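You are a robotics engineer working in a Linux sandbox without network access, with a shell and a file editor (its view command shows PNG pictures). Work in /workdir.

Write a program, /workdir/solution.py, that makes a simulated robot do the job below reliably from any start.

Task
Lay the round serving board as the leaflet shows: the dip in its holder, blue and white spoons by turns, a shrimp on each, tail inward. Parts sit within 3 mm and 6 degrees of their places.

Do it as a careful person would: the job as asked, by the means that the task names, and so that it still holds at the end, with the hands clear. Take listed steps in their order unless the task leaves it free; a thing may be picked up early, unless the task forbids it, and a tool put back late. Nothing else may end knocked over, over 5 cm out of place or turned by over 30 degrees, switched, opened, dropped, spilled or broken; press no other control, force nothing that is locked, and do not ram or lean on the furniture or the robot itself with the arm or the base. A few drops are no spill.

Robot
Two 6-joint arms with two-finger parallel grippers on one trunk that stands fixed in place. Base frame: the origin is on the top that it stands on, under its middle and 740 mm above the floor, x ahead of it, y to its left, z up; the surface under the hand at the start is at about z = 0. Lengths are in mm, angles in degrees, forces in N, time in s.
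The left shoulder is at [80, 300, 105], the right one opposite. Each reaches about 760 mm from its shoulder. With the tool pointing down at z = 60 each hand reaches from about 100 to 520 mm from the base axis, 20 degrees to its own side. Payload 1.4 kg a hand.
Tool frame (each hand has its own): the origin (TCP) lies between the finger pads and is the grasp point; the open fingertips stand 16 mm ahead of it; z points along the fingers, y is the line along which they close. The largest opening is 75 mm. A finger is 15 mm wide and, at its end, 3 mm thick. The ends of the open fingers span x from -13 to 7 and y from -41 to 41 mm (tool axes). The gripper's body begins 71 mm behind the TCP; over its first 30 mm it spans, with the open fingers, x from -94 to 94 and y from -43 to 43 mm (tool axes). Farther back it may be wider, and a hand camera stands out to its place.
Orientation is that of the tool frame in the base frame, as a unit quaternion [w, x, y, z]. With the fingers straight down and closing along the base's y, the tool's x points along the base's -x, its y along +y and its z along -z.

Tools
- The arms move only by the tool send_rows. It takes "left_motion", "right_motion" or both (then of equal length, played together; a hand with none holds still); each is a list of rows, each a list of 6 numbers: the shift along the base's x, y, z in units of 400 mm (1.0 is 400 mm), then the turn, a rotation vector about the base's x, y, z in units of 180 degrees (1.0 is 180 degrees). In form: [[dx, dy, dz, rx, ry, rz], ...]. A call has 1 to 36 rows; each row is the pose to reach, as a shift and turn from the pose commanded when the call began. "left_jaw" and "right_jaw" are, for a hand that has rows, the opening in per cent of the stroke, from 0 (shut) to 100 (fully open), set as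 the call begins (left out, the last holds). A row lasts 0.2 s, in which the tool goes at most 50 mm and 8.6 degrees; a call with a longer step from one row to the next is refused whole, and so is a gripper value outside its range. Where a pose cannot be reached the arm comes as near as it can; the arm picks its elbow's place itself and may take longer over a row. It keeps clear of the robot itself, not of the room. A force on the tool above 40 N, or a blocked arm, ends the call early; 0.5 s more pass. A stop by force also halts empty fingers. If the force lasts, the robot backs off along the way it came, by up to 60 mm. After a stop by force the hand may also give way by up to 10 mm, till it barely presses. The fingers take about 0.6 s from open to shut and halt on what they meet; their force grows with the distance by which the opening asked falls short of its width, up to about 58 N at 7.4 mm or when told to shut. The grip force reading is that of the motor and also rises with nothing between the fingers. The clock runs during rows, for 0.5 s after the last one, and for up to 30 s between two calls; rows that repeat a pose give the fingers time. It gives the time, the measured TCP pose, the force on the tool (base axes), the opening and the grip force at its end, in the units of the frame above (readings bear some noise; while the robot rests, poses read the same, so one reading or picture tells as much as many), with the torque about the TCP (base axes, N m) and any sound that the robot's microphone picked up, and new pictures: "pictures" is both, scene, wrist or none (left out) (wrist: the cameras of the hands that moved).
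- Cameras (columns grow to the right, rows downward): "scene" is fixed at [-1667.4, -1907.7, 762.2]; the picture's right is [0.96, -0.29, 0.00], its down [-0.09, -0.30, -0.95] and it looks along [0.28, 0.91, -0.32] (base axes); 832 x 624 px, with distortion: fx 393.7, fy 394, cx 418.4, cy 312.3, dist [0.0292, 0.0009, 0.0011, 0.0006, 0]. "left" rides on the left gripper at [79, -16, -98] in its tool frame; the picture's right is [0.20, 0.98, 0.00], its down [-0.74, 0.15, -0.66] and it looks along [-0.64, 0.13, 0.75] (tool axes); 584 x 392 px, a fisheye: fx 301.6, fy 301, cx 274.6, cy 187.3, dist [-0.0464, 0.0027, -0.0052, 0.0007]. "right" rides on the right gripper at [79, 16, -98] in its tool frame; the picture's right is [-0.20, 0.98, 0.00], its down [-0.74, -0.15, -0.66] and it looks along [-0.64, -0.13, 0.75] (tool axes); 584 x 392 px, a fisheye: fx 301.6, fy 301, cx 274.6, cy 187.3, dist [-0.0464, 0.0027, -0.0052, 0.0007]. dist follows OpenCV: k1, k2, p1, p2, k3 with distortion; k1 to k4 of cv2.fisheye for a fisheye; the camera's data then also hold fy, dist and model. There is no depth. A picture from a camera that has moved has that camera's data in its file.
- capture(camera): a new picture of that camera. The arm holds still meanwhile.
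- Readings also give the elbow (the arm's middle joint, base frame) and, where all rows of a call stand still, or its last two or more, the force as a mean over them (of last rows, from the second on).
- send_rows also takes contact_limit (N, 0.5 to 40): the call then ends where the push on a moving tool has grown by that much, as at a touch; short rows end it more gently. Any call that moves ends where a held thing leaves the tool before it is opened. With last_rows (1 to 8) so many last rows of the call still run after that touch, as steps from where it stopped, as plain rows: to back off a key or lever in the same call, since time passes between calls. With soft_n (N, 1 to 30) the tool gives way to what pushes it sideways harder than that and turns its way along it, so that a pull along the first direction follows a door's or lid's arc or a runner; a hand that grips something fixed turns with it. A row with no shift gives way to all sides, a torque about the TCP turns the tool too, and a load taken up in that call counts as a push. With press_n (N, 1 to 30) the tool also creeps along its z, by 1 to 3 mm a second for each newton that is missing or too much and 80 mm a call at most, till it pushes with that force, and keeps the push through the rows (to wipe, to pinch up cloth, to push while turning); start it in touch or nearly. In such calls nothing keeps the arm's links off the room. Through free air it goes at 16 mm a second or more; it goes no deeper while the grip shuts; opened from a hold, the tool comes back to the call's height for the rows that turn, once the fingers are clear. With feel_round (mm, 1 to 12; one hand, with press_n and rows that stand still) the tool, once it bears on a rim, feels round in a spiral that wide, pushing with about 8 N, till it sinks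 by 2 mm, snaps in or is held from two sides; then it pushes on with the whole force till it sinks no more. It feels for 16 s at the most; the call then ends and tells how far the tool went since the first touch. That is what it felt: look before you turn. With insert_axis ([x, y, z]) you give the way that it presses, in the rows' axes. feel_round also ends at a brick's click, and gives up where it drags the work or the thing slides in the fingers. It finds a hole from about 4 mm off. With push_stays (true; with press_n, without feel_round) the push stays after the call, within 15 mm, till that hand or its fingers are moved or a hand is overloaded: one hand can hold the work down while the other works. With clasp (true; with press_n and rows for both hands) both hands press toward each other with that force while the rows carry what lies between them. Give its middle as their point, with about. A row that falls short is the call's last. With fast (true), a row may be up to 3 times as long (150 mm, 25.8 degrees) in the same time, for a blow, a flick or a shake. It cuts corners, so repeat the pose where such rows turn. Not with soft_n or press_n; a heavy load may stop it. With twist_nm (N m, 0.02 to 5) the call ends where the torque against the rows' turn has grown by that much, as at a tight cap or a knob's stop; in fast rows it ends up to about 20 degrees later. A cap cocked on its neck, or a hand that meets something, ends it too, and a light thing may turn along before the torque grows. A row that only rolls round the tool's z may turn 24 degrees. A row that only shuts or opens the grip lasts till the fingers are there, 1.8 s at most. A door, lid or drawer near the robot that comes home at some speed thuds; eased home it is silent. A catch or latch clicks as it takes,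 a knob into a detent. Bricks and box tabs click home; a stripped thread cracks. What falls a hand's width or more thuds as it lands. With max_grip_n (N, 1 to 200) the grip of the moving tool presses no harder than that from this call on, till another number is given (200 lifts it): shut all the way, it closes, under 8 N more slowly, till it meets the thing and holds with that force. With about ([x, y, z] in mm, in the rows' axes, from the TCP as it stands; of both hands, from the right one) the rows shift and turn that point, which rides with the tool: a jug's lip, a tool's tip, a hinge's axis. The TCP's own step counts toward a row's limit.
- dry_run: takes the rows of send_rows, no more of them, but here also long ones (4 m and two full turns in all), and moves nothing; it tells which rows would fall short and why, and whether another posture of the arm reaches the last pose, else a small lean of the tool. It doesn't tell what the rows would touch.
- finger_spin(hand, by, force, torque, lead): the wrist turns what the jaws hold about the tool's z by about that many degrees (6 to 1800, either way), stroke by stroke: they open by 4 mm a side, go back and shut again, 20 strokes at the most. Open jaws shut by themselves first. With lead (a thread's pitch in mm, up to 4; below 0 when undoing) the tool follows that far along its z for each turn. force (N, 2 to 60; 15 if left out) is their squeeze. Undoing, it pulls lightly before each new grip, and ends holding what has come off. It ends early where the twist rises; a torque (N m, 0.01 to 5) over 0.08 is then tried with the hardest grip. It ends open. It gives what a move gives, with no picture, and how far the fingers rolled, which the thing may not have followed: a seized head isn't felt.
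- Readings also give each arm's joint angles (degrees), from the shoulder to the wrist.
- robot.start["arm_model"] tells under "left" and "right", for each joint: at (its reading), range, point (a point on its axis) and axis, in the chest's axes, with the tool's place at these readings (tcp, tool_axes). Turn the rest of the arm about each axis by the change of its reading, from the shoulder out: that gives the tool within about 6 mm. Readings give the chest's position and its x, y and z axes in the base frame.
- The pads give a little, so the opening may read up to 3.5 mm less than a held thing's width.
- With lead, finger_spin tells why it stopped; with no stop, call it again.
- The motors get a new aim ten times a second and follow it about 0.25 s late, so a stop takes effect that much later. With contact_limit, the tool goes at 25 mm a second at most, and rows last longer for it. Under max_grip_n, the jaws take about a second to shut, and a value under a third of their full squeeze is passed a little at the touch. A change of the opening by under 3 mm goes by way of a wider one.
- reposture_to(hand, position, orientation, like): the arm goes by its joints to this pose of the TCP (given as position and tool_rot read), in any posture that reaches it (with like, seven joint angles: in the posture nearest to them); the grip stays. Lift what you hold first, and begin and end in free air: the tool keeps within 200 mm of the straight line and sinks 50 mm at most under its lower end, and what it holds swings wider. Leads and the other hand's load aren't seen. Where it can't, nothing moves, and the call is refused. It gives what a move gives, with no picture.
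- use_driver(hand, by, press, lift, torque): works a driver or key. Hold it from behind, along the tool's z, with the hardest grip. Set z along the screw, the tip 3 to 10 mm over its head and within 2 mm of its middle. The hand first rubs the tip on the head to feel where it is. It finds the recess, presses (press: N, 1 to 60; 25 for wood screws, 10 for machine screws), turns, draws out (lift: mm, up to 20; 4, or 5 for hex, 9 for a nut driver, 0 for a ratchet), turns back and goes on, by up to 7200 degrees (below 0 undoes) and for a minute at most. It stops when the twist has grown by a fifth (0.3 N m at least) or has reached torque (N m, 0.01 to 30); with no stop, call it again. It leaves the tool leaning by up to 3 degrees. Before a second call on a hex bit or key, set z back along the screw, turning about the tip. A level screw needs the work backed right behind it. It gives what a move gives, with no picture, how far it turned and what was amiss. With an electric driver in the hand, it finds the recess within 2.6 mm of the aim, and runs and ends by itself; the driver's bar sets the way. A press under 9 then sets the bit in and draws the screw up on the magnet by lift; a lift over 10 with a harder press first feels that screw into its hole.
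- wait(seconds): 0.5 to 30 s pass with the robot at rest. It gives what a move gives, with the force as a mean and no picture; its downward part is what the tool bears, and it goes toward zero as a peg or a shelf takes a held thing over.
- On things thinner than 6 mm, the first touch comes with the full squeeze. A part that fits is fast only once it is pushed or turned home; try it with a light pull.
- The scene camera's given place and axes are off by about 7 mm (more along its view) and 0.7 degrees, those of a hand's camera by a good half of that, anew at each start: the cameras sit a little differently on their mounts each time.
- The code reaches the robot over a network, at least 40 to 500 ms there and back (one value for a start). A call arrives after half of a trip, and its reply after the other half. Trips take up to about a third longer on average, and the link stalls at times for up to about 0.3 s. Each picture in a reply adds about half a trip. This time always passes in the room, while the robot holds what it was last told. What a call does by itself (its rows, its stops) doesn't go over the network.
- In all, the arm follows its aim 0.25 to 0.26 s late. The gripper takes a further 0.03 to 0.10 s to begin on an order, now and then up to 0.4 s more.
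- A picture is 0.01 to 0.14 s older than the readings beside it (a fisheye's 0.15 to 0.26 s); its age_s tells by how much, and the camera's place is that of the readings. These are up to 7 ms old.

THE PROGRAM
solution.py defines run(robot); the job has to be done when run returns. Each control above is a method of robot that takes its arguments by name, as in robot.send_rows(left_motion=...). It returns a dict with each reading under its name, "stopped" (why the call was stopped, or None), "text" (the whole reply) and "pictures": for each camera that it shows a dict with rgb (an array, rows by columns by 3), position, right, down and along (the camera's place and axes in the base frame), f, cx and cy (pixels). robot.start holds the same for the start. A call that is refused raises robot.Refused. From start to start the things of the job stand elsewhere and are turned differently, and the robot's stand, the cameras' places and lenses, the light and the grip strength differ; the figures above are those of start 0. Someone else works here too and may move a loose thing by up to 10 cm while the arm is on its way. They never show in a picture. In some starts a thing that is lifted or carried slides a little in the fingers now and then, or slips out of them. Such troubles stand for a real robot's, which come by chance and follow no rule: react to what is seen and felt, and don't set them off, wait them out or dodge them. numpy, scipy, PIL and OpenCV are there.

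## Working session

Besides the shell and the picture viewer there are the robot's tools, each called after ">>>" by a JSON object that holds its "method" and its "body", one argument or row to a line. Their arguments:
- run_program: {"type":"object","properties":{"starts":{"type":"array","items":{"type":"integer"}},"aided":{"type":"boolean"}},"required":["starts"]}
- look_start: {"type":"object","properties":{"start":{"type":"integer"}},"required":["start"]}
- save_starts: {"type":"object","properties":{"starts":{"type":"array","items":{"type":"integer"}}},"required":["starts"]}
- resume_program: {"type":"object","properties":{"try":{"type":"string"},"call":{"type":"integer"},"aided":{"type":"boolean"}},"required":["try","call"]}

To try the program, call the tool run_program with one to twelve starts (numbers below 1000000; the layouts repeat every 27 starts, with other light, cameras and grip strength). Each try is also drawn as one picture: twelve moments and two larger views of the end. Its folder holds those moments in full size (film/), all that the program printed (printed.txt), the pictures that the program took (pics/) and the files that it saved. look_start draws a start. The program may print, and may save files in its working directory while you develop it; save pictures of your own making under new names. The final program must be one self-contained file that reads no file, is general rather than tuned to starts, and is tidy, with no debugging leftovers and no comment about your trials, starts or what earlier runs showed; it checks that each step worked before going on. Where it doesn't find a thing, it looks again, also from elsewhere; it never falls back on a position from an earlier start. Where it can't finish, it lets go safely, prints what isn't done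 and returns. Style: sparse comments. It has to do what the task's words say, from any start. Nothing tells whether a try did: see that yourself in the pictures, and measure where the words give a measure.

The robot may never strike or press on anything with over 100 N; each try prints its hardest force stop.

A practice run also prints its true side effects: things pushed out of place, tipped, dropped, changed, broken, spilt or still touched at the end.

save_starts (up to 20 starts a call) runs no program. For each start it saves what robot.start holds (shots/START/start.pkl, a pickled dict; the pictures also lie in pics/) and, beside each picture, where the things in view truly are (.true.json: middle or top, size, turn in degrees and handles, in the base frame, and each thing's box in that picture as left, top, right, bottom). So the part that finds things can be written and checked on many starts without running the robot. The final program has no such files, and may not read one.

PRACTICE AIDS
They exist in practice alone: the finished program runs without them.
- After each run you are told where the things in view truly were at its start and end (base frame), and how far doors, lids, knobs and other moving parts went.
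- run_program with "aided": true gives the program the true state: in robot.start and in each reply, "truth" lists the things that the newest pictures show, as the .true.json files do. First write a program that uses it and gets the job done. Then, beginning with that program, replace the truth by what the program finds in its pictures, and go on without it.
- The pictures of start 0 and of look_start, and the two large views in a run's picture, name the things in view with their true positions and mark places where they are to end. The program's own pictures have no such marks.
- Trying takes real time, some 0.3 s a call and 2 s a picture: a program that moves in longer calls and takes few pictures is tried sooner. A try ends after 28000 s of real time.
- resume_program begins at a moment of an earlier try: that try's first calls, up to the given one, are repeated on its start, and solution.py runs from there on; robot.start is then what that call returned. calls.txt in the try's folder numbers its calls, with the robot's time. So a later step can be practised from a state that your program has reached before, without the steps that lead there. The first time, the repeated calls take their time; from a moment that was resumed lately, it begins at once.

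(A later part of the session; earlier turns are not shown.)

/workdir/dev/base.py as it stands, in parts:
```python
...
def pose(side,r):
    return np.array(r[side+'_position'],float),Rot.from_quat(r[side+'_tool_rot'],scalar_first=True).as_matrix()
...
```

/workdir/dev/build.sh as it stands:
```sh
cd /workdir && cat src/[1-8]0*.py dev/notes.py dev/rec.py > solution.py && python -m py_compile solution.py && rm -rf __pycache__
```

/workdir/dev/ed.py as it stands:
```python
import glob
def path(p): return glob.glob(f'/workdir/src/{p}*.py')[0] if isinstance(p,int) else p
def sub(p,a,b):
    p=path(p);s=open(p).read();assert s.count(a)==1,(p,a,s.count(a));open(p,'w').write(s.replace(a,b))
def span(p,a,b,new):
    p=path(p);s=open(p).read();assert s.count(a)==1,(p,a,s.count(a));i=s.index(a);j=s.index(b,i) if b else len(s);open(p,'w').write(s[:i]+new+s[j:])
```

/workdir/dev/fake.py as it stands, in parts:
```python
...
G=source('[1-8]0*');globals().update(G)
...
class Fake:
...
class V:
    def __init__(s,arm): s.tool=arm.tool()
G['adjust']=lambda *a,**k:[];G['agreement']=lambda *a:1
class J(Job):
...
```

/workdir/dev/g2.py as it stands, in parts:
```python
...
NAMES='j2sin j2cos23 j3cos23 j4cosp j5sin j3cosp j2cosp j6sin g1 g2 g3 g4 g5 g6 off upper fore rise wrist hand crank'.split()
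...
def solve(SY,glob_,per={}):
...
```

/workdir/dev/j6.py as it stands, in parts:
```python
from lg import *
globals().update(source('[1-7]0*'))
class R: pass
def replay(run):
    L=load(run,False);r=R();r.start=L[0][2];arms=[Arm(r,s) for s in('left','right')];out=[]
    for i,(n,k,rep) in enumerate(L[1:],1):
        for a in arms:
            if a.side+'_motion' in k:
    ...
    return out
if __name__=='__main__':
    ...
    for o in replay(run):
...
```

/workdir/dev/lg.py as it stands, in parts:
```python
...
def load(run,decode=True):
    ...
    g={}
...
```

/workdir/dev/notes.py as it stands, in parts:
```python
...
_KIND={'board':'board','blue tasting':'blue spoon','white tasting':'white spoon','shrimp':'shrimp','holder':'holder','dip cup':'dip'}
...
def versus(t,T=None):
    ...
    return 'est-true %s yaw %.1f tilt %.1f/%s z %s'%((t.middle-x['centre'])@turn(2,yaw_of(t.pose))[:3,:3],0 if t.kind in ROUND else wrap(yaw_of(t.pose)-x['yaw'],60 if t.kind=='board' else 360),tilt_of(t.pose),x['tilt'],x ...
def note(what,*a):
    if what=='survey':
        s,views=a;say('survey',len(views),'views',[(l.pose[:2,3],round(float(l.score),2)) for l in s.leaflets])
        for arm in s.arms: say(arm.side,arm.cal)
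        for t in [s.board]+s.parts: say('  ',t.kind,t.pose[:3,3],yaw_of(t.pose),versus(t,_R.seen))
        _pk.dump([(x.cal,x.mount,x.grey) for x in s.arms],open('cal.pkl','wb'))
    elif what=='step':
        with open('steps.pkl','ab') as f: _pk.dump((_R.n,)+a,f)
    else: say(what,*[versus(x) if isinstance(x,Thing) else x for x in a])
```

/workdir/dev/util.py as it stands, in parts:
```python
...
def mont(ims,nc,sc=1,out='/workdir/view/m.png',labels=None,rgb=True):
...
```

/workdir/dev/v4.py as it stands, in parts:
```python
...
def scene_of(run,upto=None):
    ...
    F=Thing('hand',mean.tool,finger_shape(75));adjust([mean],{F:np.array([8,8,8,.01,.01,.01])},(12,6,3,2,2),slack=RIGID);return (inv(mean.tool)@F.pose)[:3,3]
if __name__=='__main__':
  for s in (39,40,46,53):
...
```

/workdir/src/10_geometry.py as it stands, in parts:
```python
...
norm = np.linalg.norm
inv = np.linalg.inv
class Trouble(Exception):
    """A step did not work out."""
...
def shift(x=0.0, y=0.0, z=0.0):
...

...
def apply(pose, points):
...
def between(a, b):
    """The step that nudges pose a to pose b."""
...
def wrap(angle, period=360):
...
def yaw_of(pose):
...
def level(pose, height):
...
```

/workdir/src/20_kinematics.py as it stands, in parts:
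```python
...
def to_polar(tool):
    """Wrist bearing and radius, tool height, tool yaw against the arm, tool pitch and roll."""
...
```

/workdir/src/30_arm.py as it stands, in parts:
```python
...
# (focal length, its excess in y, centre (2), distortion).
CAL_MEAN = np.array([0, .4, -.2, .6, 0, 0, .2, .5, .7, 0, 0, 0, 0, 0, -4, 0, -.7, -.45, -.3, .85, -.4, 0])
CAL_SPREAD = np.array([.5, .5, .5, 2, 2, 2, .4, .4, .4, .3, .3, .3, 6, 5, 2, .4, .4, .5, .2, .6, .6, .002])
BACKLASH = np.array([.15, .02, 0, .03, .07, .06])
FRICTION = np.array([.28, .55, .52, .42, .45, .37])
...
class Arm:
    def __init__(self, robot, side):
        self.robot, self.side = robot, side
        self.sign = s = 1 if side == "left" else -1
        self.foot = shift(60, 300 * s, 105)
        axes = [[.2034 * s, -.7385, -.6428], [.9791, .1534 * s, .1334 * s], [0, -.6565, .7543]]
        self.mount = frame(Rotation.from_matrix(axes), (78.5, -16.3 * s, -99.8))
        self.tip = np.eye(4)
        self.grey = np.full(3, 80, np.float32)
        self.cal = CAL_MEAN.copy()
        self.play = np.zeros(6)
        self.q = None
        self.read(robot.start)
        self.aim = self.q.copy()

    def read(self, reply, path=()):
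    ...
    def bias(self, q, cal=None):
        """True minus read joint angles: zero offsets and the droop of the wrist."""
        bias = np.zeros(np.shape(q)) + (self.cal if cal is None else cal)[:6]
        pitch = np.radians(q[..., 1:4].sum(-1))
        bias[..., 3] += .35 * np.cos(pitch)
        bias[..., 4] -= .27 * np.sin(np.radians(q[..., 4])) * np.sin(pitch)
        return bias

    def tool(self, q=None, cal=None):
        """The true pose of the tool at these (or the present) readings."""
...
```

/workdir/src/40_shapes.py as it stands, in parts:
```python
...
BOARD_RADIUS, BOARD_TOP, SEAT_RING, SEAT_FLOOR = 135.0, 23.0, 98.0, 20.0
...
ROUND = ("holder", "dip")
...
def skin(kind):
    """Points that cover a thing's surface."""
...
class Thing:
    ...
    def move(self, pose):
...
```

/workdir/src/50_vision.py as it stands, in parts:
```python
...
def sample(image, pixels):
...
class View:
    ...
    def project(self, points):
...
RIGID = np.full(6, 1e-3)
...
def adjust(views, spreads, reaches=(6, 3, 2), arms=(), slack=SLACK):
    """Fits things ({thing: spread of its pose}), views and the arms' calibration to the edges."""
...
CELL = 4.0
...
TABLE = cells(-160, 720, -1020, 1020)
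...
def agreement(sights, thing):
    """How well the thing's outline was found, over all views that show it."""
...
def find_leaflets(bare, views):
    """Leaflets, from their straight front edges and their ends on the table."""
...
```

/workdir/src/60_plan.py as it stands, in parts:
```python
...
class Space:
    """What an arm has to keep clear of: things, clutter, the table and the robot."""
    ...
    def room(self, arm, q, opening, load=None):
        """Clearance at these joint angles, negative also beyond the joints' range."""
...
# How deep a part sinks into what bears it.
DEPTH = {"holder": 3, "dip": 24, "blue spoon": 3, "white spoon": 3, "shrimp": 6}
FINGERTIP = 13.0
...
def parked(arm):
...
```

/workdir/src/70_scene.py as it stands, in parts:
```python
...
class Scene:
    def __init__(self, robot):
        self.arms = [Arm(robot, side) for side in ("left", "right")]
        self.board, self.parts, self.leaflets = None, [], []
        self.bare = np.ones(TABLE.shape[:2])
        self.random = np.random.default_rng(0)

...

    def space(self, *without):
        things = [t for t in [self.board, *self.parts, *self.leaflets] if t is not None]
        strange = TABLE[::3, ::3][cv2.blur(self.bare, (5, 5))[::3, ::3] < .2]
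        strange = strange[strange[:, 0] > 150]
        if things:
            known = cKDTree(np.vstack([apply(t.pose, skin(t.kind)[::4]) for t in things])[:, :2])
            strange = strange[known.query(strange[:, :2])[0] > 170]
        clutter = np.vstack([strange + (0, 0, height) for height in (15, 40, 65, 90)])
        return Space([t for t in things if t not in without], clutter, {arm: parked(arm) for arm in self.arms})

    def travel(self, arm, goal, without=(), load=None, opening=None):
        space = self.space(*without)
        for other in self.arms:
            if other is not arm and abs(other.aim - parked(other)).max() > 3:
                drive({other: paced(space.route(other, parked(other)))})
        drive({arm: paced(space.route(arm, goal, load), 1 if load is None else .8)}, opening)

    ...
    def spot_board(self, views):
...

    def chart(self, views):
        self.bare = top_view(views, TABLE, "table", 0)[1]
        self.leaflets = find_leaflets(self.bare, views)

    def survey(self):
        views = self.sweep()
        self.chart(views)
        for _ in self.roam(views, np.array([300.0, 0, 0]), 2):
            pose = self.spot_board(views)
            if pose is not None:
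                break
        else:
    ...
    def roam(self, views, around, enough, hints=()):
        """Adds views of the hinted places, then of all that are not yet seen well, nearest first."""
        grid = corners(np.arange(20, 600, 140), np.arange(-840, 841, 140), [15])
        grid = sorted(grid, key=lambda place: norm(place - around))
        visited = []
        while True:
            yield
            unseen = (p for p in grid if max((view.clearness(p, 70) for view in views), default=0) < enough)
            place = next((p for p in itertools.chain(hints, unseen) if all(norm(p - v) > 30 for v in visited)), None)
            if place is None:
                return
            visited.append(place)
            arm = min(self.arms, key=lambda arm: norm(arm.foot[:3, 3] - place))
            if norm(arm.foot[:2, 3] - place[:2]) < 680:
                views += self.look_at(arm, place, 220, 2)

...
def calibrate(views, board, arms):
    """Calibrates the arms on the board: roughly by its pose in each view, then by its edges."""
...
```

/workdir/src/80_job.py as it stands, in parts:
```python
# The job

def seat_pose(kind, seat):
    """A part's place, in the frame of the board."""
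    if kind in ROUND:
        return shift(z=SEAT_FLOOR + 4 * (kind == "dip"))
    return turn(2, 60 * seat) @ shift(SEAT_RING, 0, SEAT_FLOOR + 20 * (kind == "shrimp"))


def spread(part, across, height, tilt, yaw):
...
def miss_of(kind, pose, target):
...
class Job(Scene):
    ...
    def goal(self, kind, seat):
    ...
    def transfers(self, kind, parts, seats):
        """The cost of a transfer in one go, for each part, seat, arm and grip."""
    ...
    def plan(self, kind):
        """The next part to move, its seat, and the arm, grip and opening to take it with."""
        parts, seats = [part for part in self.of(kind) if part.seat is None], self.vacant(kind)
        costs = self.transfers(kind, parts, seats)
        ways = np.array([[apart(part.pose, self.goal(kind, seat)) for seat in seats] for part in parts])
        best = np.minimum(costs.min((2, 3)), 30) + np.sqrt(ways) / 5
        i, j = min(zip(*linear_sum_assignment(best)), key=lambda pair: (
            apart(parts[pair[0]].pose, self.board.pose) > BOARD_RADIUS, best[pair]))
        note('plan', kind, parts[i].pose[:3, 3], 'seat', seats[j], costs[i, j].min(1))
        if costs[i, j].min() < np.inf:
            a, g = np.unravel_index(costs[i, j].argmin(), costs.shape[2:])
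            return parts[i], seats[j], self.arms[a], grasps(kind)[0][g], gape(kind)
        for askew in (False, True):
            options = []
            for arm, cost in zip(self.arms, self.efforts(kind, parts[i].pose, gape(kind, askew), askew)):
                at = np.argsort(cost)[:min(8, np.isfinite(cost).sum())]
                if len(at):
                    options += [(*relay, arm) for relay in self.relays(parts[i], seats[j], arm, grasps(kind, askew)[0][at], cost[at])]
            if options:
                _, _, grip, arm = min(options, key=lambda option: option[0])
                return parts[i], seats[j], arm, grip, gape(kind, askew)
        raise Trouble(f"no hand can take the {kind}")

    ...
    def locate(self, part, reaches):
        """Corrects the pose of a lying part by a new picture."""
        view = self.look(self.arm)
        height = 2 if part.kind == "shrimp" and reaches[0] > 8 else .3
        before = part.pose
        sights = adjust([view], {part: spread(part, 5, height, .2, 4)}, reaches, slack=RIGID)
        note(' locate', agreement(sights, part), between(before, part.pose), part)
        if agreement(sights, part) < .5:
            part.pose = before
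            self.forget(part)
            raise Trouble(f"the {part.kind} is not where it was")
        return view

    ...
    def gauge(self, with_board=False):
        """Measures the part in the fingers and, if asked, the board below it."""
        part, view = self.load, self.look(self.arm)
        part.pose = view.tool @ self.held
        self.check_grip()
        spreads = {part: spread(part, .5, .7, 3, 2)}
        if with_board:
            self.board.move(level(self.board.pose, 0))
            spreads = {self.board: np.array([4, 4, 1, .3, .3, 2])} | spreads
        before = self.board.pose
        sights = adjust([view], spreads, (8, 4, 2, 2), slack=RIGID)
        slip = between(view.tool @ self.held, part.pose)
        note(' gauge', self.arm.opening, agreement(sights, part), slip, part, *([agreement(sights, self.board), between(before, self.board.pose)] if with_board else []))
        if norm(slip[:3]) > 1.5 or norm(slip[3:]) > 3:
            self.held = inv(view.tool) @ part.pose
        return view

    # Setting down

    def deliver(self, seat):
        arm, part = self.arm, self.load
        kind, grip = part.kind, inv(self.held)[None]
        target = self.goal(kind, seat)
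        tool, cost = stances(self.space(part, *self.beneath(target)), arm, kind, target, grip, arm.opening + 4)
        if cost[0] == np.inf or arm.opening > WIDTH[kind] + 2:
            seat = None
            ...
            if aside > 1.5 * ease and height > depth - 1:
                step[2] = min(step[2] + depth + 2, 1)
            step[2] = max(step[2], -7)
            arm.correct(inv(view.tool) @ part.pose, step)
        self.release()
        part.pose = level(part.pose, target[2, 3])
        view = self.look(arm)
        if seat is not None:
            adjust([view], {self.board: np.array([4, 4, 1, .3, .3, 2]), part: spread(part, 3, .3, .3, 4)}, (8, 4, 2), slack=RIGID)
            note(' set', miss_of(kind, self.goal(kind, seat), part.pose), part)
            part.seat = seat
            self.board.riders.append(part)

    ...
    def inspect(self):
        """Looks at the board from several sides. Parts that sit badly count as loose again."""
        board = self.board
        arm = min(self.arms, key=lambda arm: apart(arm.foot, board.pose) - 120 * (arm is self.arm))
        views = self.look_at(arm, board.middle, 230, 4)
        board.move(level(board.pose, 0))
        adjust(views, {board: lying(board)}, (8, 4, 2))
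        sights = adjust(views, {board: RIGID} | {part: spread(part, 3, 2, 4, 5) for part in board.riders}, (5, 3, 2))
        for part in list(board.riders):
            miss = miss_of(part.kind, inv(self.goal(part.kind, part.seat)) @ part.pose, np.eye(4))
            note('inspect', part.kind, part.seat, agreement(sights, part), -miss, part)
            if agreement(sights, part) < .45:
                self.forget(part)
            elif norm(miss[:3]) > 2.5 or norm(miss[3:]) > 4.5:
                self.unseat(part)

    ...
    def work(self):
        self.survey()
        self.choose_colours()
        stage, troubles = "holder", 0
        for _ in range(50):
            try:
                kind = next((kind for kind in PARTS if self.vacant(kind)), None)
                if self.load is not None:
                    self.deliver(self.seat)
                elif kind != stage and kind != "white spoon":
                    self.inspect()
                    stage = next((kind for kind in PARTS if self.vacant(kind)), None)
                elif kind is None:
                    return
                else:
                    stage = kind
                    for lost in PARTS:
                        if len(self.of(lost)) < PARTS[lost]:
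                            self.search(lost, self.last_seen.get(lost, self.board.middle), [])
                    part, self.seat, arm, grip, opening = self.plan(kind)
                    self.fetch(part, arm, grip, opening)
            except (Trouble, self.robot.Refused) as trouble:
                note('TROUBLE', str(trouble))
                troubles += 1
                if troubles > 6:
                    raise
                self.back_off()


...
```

```bash
cd /workdir/dev && cat > g3.py <<'EOF'
from g2 import *
SY=pickle.load(open('sy.pkl','rb'));g=['j2sin','j4cosp','j5sin','hand'];c0,e0,_,X=solve(SY,g)
print(X[:,:17].round(1));print(X[:,:17].mean(0),X[:,:17].std(0),sep='\n')
for nm,per in [('j2sin',{'j2sin':.1}),('gains',{'g%d'%j:.1 for j in range(1,7)}),('harm1',{'%s%d_1'%(a,j):.05 for a in 'sc' for j in range(1,7)}),('harm2',{'%s%d_2'%(a,j):.04 for a in 'sc' for j in range(1,7)}),('len',{k:.4 for k in NAMES[14:21]})]:
    c,e,_,Y=solve(SY,g,per);print(nm,round(c-c0),round(e-e0))
EOF
python g3.py
```

```text
[[  0.2   0.    0.2   5.2  -0.7   1.2  -0.2   0.1   0.5  -0.    0.3   0.2  20.5   1.4  -6.6  -0.3  -0.6]
 [  0.1   0.7   0.    1.4  -0.1   1.9   0.    0.4   0.9  -0.2  -0.2   0.1   6.1  -2.5  -2.3   0.1  -1.1]
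 [  0.2   0.4  -0.4  -0.3  -0.4  -1.5   0.    0.3   0.3   0.1  -0.1   0.1  -3.4   0.5  -3.4   0.2  -0.8]
 [ -0.4   0.4   0.4   1.2   1.2   3.    0.    0.4   0.9  -0.2  -0.1   0.1   6.6  -4.   -1.2  -0.1  -0.7]
 [  0.7   1.1  -0.1   0.6  -1.9   1.6  -0.    0.4   1.2  -0.1   0.    0.1   1.3  -0.1  -2.1   0.4  -1.6]
 [ -0.1   0.2  -0.2  -1.8   0.7   0.5   0.3   0.4   0.7  -0.2  -0.2   0.1  -8.   -2.1  -1.8  -0.   -0.6]
 [  0.5   0.4  -0.3   4.   -2.3  -1.9   0.    0.3   0.6   0.   -0.1   0.   15.4   3.6  -6.2   0.3  -0.7]
 [  1.5   0.6  -0.7  -0.5  -4.2   5.2   0.1   0.3   0.6  -0.1  -0.    0.2  -4.   -1.1  -1.1   0.2  -0.4]
 [  0.2   0.5  -0.   -1.5  -0.7  -1.4   0.1   0.4   0.7  -0.   -0.    0.   -5.5   1.2  -1.8   0.   -0.9]
 [  0.1   0.6  -0.4  -1.1   0.    0.6   0.    0.2   0.7  -0.2  -0.2   0.1  -5.1  -1.1  -2.2  -0.2  -0.8]
 [ -0.2   0.3  -0.5  -2.4   1.9   2.7   0.1   0.1   0.8  -0.1  -0.2   0.2 -11.5  -4.8   1.4   0.1  -0.2]
 [  0.2   0.8   0.2  -2.8  -0.6   1.6   0.2   0.6   0.7  -0.3  -0.   -0.  -10.9  -1.7  -0.3   0.1  -1.2]
 [ -0.1   0.5  -0.2   1.6   0.1   0.4   0.2   0.2   0.7   0.1  -0.2   0.2   5.3  -0.4  -2.6   0.2  -0.8]
 [  0.1   0.9   0.1  -0.8  -0.8  -2.4   0.    0.2   0.5  -0.1  -0.2   0.1  -3.1   2.6  -1.4   0.   -1.3]
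 [  0.6   0.1  -0.    1.9  -1.9   1.    0.    0.4   0.5  -0.1   0.    0.1   7.3   0.2  -3.1   0.3  -0.4]
 [  0.8   0.5   0.4   2.8  -1.   -0.4   0.2   0.3   0.8  -0.2   0.1   0.1  13.4  -2.6  -2.4   0.1  -0.9]
 [  0.2   0.7  -1.1  -1.9  -0.3  -3.    0.2   0.3   0.7   0.   -0.3   0.  -11.4   0.1  -9.2   0.1  -1.3]
 [  0.3   0.3  -0.2  -0.8  -1.5  -2.9   0.1   0.2   0.8  -0.2  -0.4   0.1  -3.8   3.5  -1.4   0.1  -0.5]
 [  0.2   0.9   0.2   0.2  -0.   -2.6  -0.1   0.3   0.8  -0.1  -0.1   0.    0.3   1.2  -0.6   0.3  -1.4]
 [  0.1   0.3   0.3  -3.8   0.1  -0.9   0.    0.1   0.8   0.1  -0.1   0.2 -14.6   0.2  -0.    0.   -0.9]]
[ 0.27  0.5  -0.12  0.07 -0.62  0.15  0.07  0.28  0.7  -0.09 -0.1   0.1  -0.25 -0.29 -2.43  0.09 -0.85]
[0.39 0.27 0.37 2.24 1.29 2.15 0.12 0.12 0.17 0.12 0.15 0.06 9.4  2.21 2.39 0.17 0.36]
j2sin -18 9
gains -63 38
harm1 -69 20
harm2 -93 38
len -53 27
```

```bash
cd /workdir/dev && python - <<'EOF'
from ed import *
span(30,'CAL_MEAN = np','BACKLASH =','''CAL_MEAN = np.array([.2, .5, -.1, 0, 0, 0, 0, 0, 0, -.1, -.1, .1, 0, 0, -2.4, .1, -.85, -.45, -.3, .85, -.4, 0])
CAL_SPREAD = np.array([.5, .4, .45, 2.4, 2, 2.4, .3, .3, .3, .2, .2, .2, 9, 3, 2.6, .25, .4, .5, .2, .6, .6, .002])
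TIP = shift(0, .3, 1.3)
''')
sub(30,'        self.tip = np.eye(4)\n','')
s=open(path(30)).read().replace('self.tip','TIP');open(path(30),'w').write(s)
sub(30,'''        bias[..., 3] += .35 * np.cos(pitch)
        bias[..., 4] -= .27 *''','''        bias[..., 1] += .24 * np.sin(np.radians(q[..., 1]))
        bias[..., 3] += .6 * np.cos(pitch)
        bias[..., 4] -= .36 *''')
sub(30,'zero offsets and the droop of the wrist','zero offsets and droop')
EOF
cat > k1.py <<'EOF'
from j6 import *
last={}
for o in replay('014_start6'):
    for t in o['rep'].get('truth',[]):
        if not any(k in t['name'] for k in('spoon','shrimp','board','dip')):
            key=(t['name'],tuple(t['centre']))
            if key not in last: last[key]=1;print(o['i'],o['side'],t['name'],t['centre'],t['size'],t['tilt'],o['q'].round())
EOF
python k1.py; cat > k2.py <<'EOF'
from v4 import *
def mosaic(views,area,h=0):
    tot=np.zeros(area.shape[:2]+(3,));W=np.zeros(area.shape[:2])
    for v in views:
        way=area+(0,0,h)-v.eye;near=(norm(way,axis=2)<560)&(-way[...,2]>.33*norm(way,axis=2));px=np.full(area.shape[:2]+(2,),-9.);px[near]=v.project(v.eye+way[near]);near&=sample(v.free,px)>.99
        w=near*(-way[...,2]*(300/norm(way,axis=2))**3/300)**2;tot+=w[...,None]*sample(v.rgb,px)/v.arm.grey*80;W+=w
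    return np.clip(tot/(W[...,None]+1e-6),0,255).astype(np.uint8)
def surveyed(run):
    S,V,L=scene_of(run);S.board=Thing('board',S.spot_board(V));calibrate(V,S.board,S.arms);S.chart(V);return S,V,L
if __name__=='__main__':
    ims=[]
    for run in('014_start6','012_start53','015_start38'):
        S,V,L=surveyed(run);m=mosaic(V,TABLE)
        for l in S.leaflets: cv2.polylines(m,[np.round((apply(l.pose,l.points[[0,1,3,2]])-TABLE[0,0])[:,1::-1]/CELL).astype(np.int32)],True,(255,0,0))
        ims+=[m,np.repeat((S.bare*255).astype(np.uint8)[...,None],3,2)]
    mont(ims,2,1.5)
EOF
python k2.py
```

```text
1 left domed brass lid [240.0, 450.0, 12.0] [56.0, 56.0, 25.0] 0 [  0. -25.  22.  83.  -0.   0.]
2 left aluminium oven tray [201.0, -571.0, 6.0] [215.0, 200.0, 12.0] 0 [-35. -25.  30.  80.  -0.  14.]
6 left leaflet [610.0, -290.0, 133.0] [420.0, 193.0, 265.0] 0 [-22.  10. -15.  81.  12.  14.]
7 left brass crank [367.0, 438.0, 17.0] [90.0, 24.0, 34.0] 0 [ 22.  10. -15.  80. -11. -15.]
8 left brass barrel [300.0, 560.0, 50.0] [56.0, 56.0, 100.0] 0 [ 60.   8. -12.  82.  10.  20.]
189 right spacer sleeve [125.0, -1030.0, 31.0] [22.0, 22.0, 62.0] 0 [-88.  52. -54.  73.   8.  74.]
204 left brass barrel [289.0, 569.0, 55.0] [56.0, 56.0, 100.0] 13 [ 34.  26. -10.  74.  17.  53.]
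206 left leaflet [531.0, 710.0, 133.0] [420.0, 193.0, 265.0] 0 [ 37.  44. -40.  63.  15. 101.]
210 left flanged mill foot [290.0, 710.0, 26.0] [92.0, 92.0, 52.0] 0 [ 83.  31. -20.  69.  -5. -61.]
```

View /workdir/view/m.png

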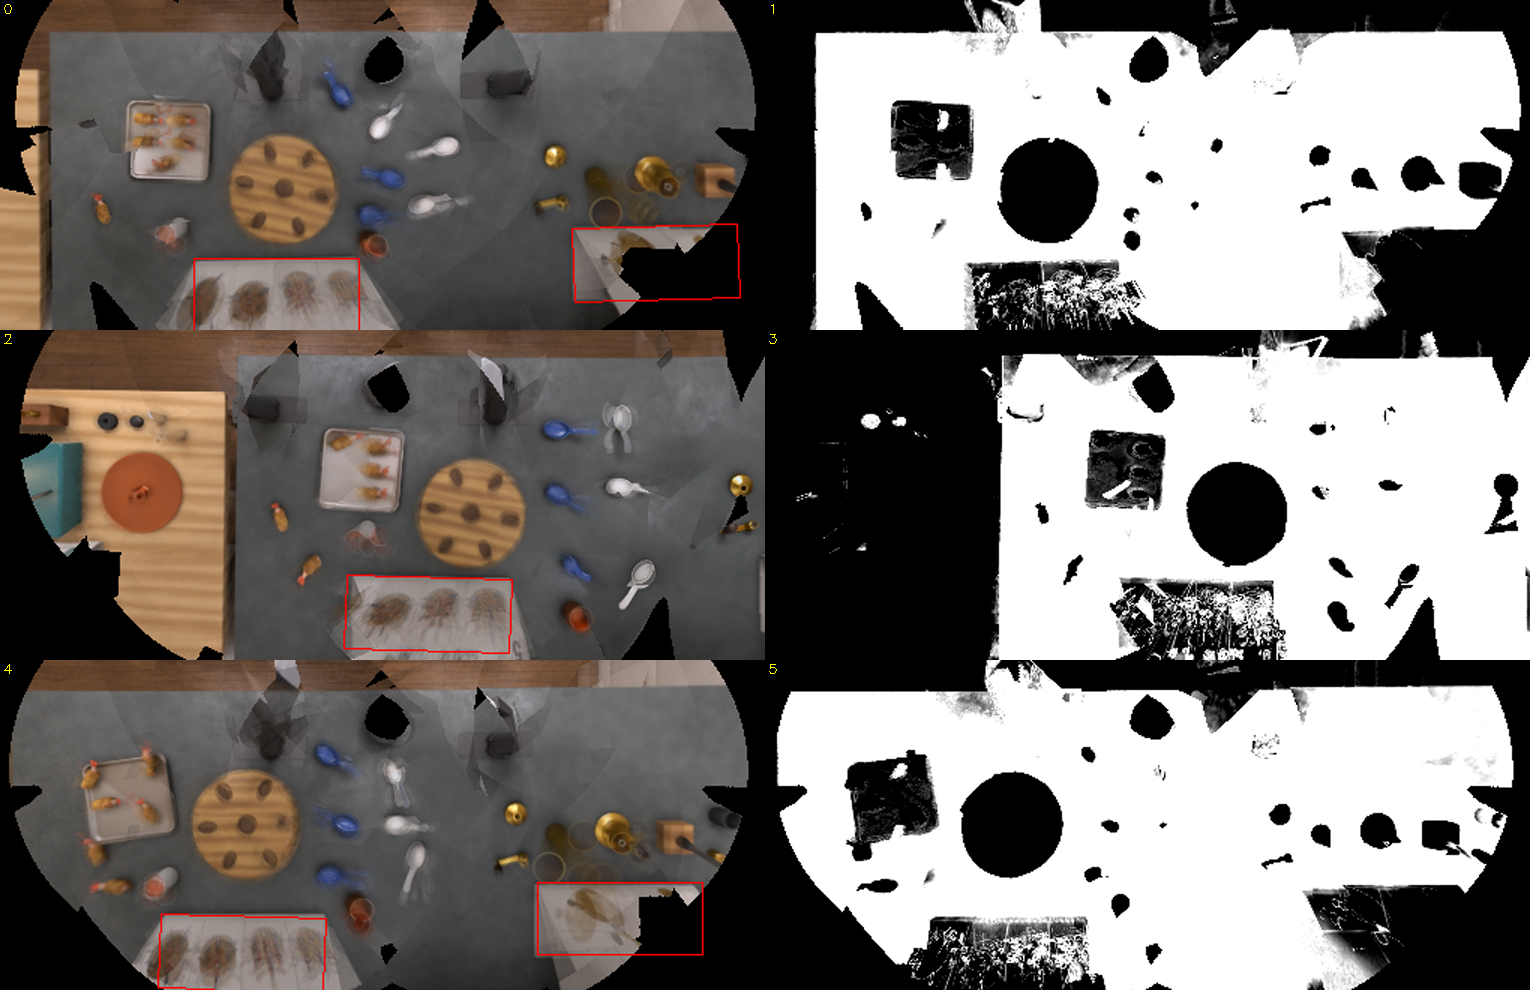

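```bash
cd /workdir/dev && python - <<'EOF'
from ed import *
span(70,'    def space(self','    def travel','''    def things(self):
        return [thing for thing in [self.board, *self.parts, *self.leaflets] if thing is not None]

    def space(self, *without):
        things = [thing for thing in self.things() if thing not in without]
        return Space(things, self.clutter, {arm: parked(arm) for arm in self.arms})

''')
sub(70,'''        self.bare = np.ones(TABLE.shape[:2])
''','''        self.bare, self.clutter = np.ones(TABLE.shape[:2]), np.zeros((1, 3))
''')
sub(70,'''        self.leaflets = find_leaflets(self.bare, views)
''','''        self.leaflets = find_leaflets(self.bare, views)
        strange = TABLE[::3, ::3][cv2.erode(cv2.blur(self.bare, (5, 5)), np.ones((7, 7)))[::3, ::3] < .2]
        strange = strange[(strange[:, 0] > 170) | (abs(strange[:, 1]) > 450) & (strange[:, 0] > 60)]
        for thing in self.things():
            # The tray lies round the shrimps and is low.
            margin = {"shrimp": 190, "leaflet": 70}.get(thing.kind, 50)
            strange = strange[cKDTree(apply(thing.pose, skin(thing.kind))[:, :2]).query(strange[:, :2])[0] > margin]
        self.clutter = np.vstack([strange + (0, 0, height) for height in (15, 40, 65, 90, 110)])
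''')
sub(70,'''    def chart(self, views):
''','''    def chart(self, views):
        """Maps the bare table, the leaflets, and all that is neither bare nor known."""
''')
sub(80,'return shift(z=SEAT_FLOOR + 4 * (kind == "dip"))','return shift(z=SEAT_FLOOR - 3 + 7 * (kind == "dip"))')
sub(60,'DEPTH = {"holder": 3, "dip": 24,','DEPTH = {"holder": 6, "dip": 21,')
sub(80,'''        height = 2 if part.kind == "shrimp" and reaches[0] > 8 else .3
''','''        height = 1.5 if part.kind == "shrimp" and reaches[0] > 8 else .5
''')
sub(80,'if agreement(sights, part) < .5:','if agreement(sights, part) < .45:')
span(80,'        spreads = {part: spread(part, .5, .7, 3, 2)}','    # Setting down','''        expected = part.pose
        steady = agreement(view.sights([part], 2), part)
        slid = agreement(adjust([view], {part: spread(part, 1.5, 2.5, 5, 2)}, (10, 5, 3, 2), slack=RIGID), part)
        slip = between(expected, part.pose)
        if slid > max(steady + .15, .6):
            self.held = inv(view.tool) @ part.pose
        part.pose = view.tool @ self.held
        if with_board:
            self.board.move(level(self.board.pose, 0))
            before = self.board.pose
            sights = adjust([view], {self.board: NEAR_BOARD, part: RIGID}, (8, 4, 2, 2), slack=RIGID)
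        note(' gauge', self.arm.opening, steady, slid, slip, *([agreement(sights, self.board), between(before, self.board.pose)] if with_board else []), (part, self.board))
        return view

''')
sub(80,'{self.board: np.array([4, 4, 1, .3, .3, 2]), part: spread(part, 3, .3, .3, 4)}','{self.board: NEAR_BOARD, part: spread(part, 3, .3, .3, 4)}')
sub(80,'# The job\n','# The job\n\nNEAR_BOARD = np.array([4, 4, 1, .25, .25, 2])\n\n')
sub(80,"note(' set', miss_of(kind, self.goal(kind, seat), part.pose), part)","note(' set', attempt, miss_of(kind, self.goal(kind, seat), part.pose), (part, self.board))")
sub(80,"-miss, part)","-miss, (part, board))")
sub(80,'''        costs = self.transfers(kind, parts, seats)
        ways''','''        if not parts:
            raise Trouble(f"a {kind} is not to be seen")
        costs = self.transfers(kind, parts, seats)
        ways''')
sub(80,'if troubles > 6:','if troubles > 2:')
sub(70,'            if place is None:\n','            if place is None or len(visited) > 6:\n')
# notes: relative to the board
sub('notes.py',"def note(what,*a):","""def relative(t,b):
    T=_R.last.get('truth') or [];B=[x for x in _R.seen if 'board' in x['name']][-1]
    T=[x for x in T if any(k in x['name'] and v==t.kind for k,v in _KIND.items())]
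    if not T: return ''
    dy=wrap(yaw_of(b.pose)-B['yaw'],60);m=apply(level(b.pose,0)@inv(b.pose),[t.pose[:3,3]+t.pose[:3,:3]@_OFF[t.kind]])[0]-b.pose[:3,3]*(1,1,0)+np.array(B['centre'])*(1,1,0)
    x=min(T,key=lambda x:norm(x['centre']-m))
    return '| err %s yaw %.1f true tilt %s z %s'%(m-x['centre'],0 if t.kind in ROUND else wrap(yaw_of(t.pose)-x['yaw']-dy),x['tilt'],x['foot_top_z'])
_OFF={'holder':(0,0,14),'dip':(0,0,20.5),'blue spoon':(25.7,0,17),'white spoon':(25.7,0,17),'shrimp':(-14,0,.5)}
def note(what,*a):""")
sub('notes.py',"versus(x) if isinstance(x,Thing) else x","versus(x) if isinstance(x,Thing) else relative(*x) if isinstance(x,tuple) else x")
EOF
sh build.sh; cat > r1.py <<'EOF'
from fake import *
orig=Space.route
def route(s,arm,goal,load=None):
    try: return orig(s,arm,goal,load)
    except Trouble:
        print(arm.side,arm.aim,goal,arm.tool(arm.aim)[:3,3],arm.tool(goal)[:3,3],s.room(arm,np.array([arm.aim,goal]),arm.opening,load),arm.opening,[to_polar(inv(arm.foot)@arm.tool(q)) for q in(arm.aim,goal)]);raise SystemExit
Space.route=route
no=int(sys.argv[1]);r=Fake(pickle.load(open(f'/workdir/shots/{no}/start.pkl','rb')));j=r.job=J(r);j.no=no;G['note']=lambda *a:0
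for a in j.arms: a.q=a.aim=r.q[a.side]=parked(a)
j.work()
EOF
sed -i 's/    def __init__(s,arm): s.tool=arm.tool()/    def __init__(s,arm): s.tool=arm.tool()\n    def sights(s,*a): return []/' fake.py; python r1.py 5; python r1.py 26
```

```text
left [ 18.94  -1.47  18.75  83.63 -30.98 105.35] [ -99.1    34.55  -23.12   84.36   22.46 -106.14] [295.57 329.49 115.48] [  21.15 -108.19   80.  ] [25.   16.31] 46.5 [array([  19.1 ,  250.33,   10.48, -101.7 ,  -32.41,   -2.66]), array([-99.14, 416.35, -25.  , 105.14, -24.  ,   0.  ])]
```

>>> {"method": "run_program", "body": {
  "starts": [3,7,8],
  "aided": true
}}

```text
start 3: the program crashed; ended at 834 s after 539 calls; force stops 0; side effects: none; picture: runs/016_start3/film.png
truly, at the start (base frame, mm): round serving board middle [288.0, 236.0, 12.0], turned -95.0 degrees; blue tasting spoon middle [167.0, 519.0, 17.0], turned -105.0 degrees; baked kataifi shrimp middle [123.0, -50.0, 18.0], turned 12.0 degrees; white tasting spoon middle [162.0, 739.0, 17.0], turned 25.0 degrees; baked kataifi shrimp middle [162.0, -158.0, 18.0], turned 50.0 degrees; blue tasting spoon middle [263.0, 462.0, 17.0], turned 86.0 degrees; baked kataifi shrimp middle [239.0, -12.0, 18.0], turned -10.0 degrees; white tasting spoon middle [249.0, 600.0, 17.0], turned 88.0 degrees; baked kataifi shrimp middle [229.0, -121.0, 18.0], turned -62.0 degrees; blue tasting spoon middle [417.0, 478.0, 17.0], turned 113.0 degrees; baked kataifi shrimp middle [397.0, -77.0, 14.0], turned 123.0 degrees; white tasting spoon middle [343.0, 638.0, 17.0], turned -86.0 degrees; baked kataifi shrimp middle [505.0, -87.0, 14.0], turned 80.0 degrees; copper dip holder middle [579.0, 513.0, 14.0], turned -26.0 degrees; pepper dip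 cup middle [430.0, 50.0, 21.0], turned 1.0 degrees; leaflet middle [599.0, 230.0, 133.0], turned -90.0 degrees
truly, at the end (base frame, mm): round serving board middle [289.0, 236.0, 12.0], turned -95.0 degrees; blue tasting spoon middle [167.0, 519.0, 17.0], turned -105.0 degrees; baked kataifi shrimp middle [123.0, -50.0, 18.0], turned 12.0 degrees; white tasting spoon middle [162.0, 739.0, 17.0], turned 25.0 degrees; baked kataifi shrimp middle [162.0, -158.0, 18.0], turned 50.0 degrees; baked kataifi shrimp middle [239.0, -12.0, 18.0], turned -10.0 degrees; white tasting spoon middle [249.0, 600.0, 17.0], turned 88.0 degrees; baked kataifi shrimp middle [229.0, -121.0, 18.0], turned -62.0 degrees; baked kataifi shrimp middle [397.0, -77.0, 14.0], turned 123.0 degrees; white tasting spoon middle [343.0, 638.0, 17.0], turned -86.0 degrees; copper dip holder middle [288.0, 237.0, 31.0], turned 26.0 degrees; pepper dip cup middle [286.0, 234.0, 56.0], turned 16.0 degrees; spacer sleeve middle [125.0, -530.0, 31.0], turned -90.0 degrees; spacer sleeve middle [85.0, -585.0, 31.0], turned -90.0 degrees; aluminium oven tray middle [209.0, -78.0, 6.0], turned -65.0 degrees; black drive hub middle [95.0, -725.0, 7.0], turned -90.0 degrees
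real 832 s, cpu 64 s, 279 pics
Traceback (most recent call last):
  File "solution.py", line 1533, in run
    try: _run(_R)
         ~~~~^^^^
  File "solution.py", line 1477, in run
    job.work()
    ~~~~~~~~^^
  File "solution.py", line 1465, in work
    part, self.seat, arm, grip, opening = self.plan(kind)
                                          ~~~~~~~~~^^^^^^
  File "solution.py", line 1243, in plan
    raise Trouble(f"a {kind} is not to be seen")
<run_path>.Trouble: a dip is not to be seen

start 7: the program crashed; ended at 210 s after 84 calls; force stops 0; side effects: none; picture: runs/016_start7/film.png
truly, at the start (base frame, mm): round serving board middle [275.0, -377.0, 12.0], turned -87.0 degrees; baked kataifi shrimp middle [45.0, -536.0, 14.0], turned -132.0 degrees; white tasting spoon middle [190.0, 118.0, 17.0], turned -161.0 degrees; baked kataifi shrimp middle [66.0, -693.0, 14.0], turned -99.0 degrees; blue tasting spoon middle [303.0, -104.0, 17.0], turned 88.0 degrees; baked kataifi shrimp middle [286.0, -646.0, 18.0], turned -96.0 degrees; white tasting spoon middle [292.0, 41.0, 17.0], turned 92.0 degrees; baked kataifi shrimp middle [284.0, -742.0, 18.0], turned -87.0 degrees; blue tasting spoon middle [404.0, -153.0, 17.0], turned 85.0 degrees; baked kataifi shrimp middle [259.0, -553.0, 14.0], turned -171.0 degrees; white tasting spoon middle [428.0, -8.0, 17.0], turned -160.0 degrees; baked kataifi shrimp middle [357.0, -723.0, 18.0], turned 82.0 degrees; copper dip holder middle [485.0, -149.0, 14.0], turned -162.0 degrees; pepper dip cup middle [450.0, -621.0, 21.0], turned -121.0 degrees; brass crank middle [367.0, 338.0, 17.0], turned -78.0 degrees; domed brass lid middle [240.0, 350.0, 12.0], turned -90.0 degrees
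truly, at the end (base frame, mm): round serving board middle [275.0, -377.0, 12.0], turned -87.0 degrees; blue tasting spoon middle [184.0, -155.0, 17.0], turned -159.0 degrees; baked kataifi shrimp middle [45.0, -536.0, 14.0], turned -132.0 degrees; white tasting spoon middle [190.0, 118.0, 17.0], turned -161.0 degrees; baked kataifi shrimp middle [66.0, -693.0, 14.0], turned -99.0 degrees; blue tasting spoon middle [303.0, -104.0, 17.0], turned 88.0 degrees; baked kataifi shrimp middle [286.0, -646.0, 18.0], turned -96.0 degrees; white tasting spoon middle [292.0, 41.0, 17.0], turned 92.0 degrees; baked kataifi shrimp middle [284.0, -742.0, 18.0], turned -87.0 degrees; blue tasting spoon middle [404.0, -153.0, 17.0], turned 85.0 degrees; baked kataifi shrimp middle [259.0, -553.0, 14.0], turned -171.0 degrees; white tasting spoon middle [428.0, -8.0, 17.0], turned -160.0 degrees; baked kataifi shrimp middle [357.0, -723.0, 18.0], turned 82.0 degrees; copper dip holder middle [275.0, -376.0, 31.0], turned 160.0 degrees; pepper dip cup middle [450.0, -621.0, 21.0], turned -121.0 degrees; domed brass lid middle [240.0, 350.0, 12.0], turned -90.0 degrees
real 173 s, cpu 26 s, 59 pics
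Traceback (most recent call last):
  File "solution.py", line 1533, in run
    try: _run(_R)
         ~~~~^^^^
  File "solution.py", line 1477, in run
    job.work()
    ~~~~~~~~^^
  File "solution.py", line 1466, in work
    self.fetch(part, arm, grip, opening)
    ~~~~~~~~~~^^^^^^^^^^^^^^^^^^^^^^^^^^
  File "solution.py", line 1316, in fetch
    self.travel(arm, arm.solve(raised(arm, tool)), opening=opening)
    ~~~~~~~~~~~^^^^^^^^^^^^^^^^^^^^^^^^^^^^^^^^^^^^^^^^^^^^^^^^^^^^
  File "solution.py", line 1017, in travel
    drive({arm: paced(space.route(arm, goal, load), 1 if load is None else .8)}, opening)
                      ~~~~~~~~~~~^^^^^^^^^^^^^^^^^
  File "solution.py", line 885, in route
    raise Trouble(f"the {arm.side} arm has no clear way")
<run_path>.Trouble: the right arm has no clear way

start 8: the program ran to its end; ended at 1722 s after 1087 calls; force stops 0; side effects: none; picture: runs/016_start8/film.png
truly, at the start (base frame, mm): round serving board middle [335.0, -357.0, 12.0], turned 87.0 degrees; baked kataifi shrimp middle [10.0, -501.0, 14.0], turned 62.0 degrees; white tasting spoon middle [123.0, 86.0, 17.0], turned 64.0 degrees; baked kataifi shrimp middle [58.0, -725.0, 14.0], turned 81.0 degrees; blue tasting spoon middle [297.0, -100.0, 17.0], turned 85.0 degrees; baked kataifi shrimp middle [256.0, -644.0, 18.0], turned 69.0 degrees; white tasting spoon middle [301.0, 62.0, 17.0], turned 83.0 degrees; baked kataifi shrimp middle [284.0, -742.0, 18.0], turned -87.0 degrees; blue tasting spoon middle [368.0, -112.0, 17.0], turned 90.0 degrees; baked kataifi shrimp middle [343.0, -646.0, 18.0], turned -88.0 degrees; white tasting spoon middle [489.0, 50.0, 17.0], turned -164.0 degrees; baked kataifi shrimp middle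 [344.0, -742.0, 18.0], turned -93.0 degrees; copper dip holder middle [448.0, -156.0, 14.0], turned 105.0 degrees; pepper dip cup middle [479.0, -658.0, 21.0], turned 123.0 degrees; brass crank middle [367.0, 338.0, 17.0], turned -78.0 degrees; domed brass lid middle [240.0, 350.0, 12.0], turned -90.0 degrees
truly, at the end (base frame, mm): round serving board middle [335.0, -358.0, 12.0], turned 87.0 degrees; blue tasting spoon middle [186.0, -59.0, 17.0], turned 91.0 degrees; baked kataifi shrimp middle [10.0, -501.0, 14.0], turned 62.0 degrees; white tasting spoon middle [123.0, 86.0, 17.0], turned 64.0 degrees; baked kataifi shrimp middle [58.0, -725.0, 14.0], turned 81.0 degrees; blue tasting spoon middle [297.0, -100.0, 17.0], turned 85.0 degrees; baked kataifi shrimp middle [256.0, -644.0, 18.0], turned 69.0 degrees; white tasting spoon middle [301.0, 62.0, 17.0], turned 83.0 degrees; baked kataifi shrimp middle [284.0, -742.0, 18.0], turned -87.0 degrees; blue tasting spoon middle [368.0, -112.0, 17.0], turned 90.0 degrees; baked kataifi shrimp middle [343.0, -646.0, 18.0], turned -88.0 degrees; white tasting spoon middle [489.0, 50.0, 17.0], turned -164.0 degrees; baked kataifi shrimp middle [344.0, -742.0, 18.0], turned -93.0 degrees; copper dip holder middle [336.0, -358.0, 31.0], turned -124.0 degrees; pepper dip cup middle [337.0, -359.0, 49.0], turned -91.0 degrees; aluminium oven tray middle [285.0, -695.0, 6.0], turned -90.0 degrees
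real 1735 s, cpu 104 s, 543 pics
```

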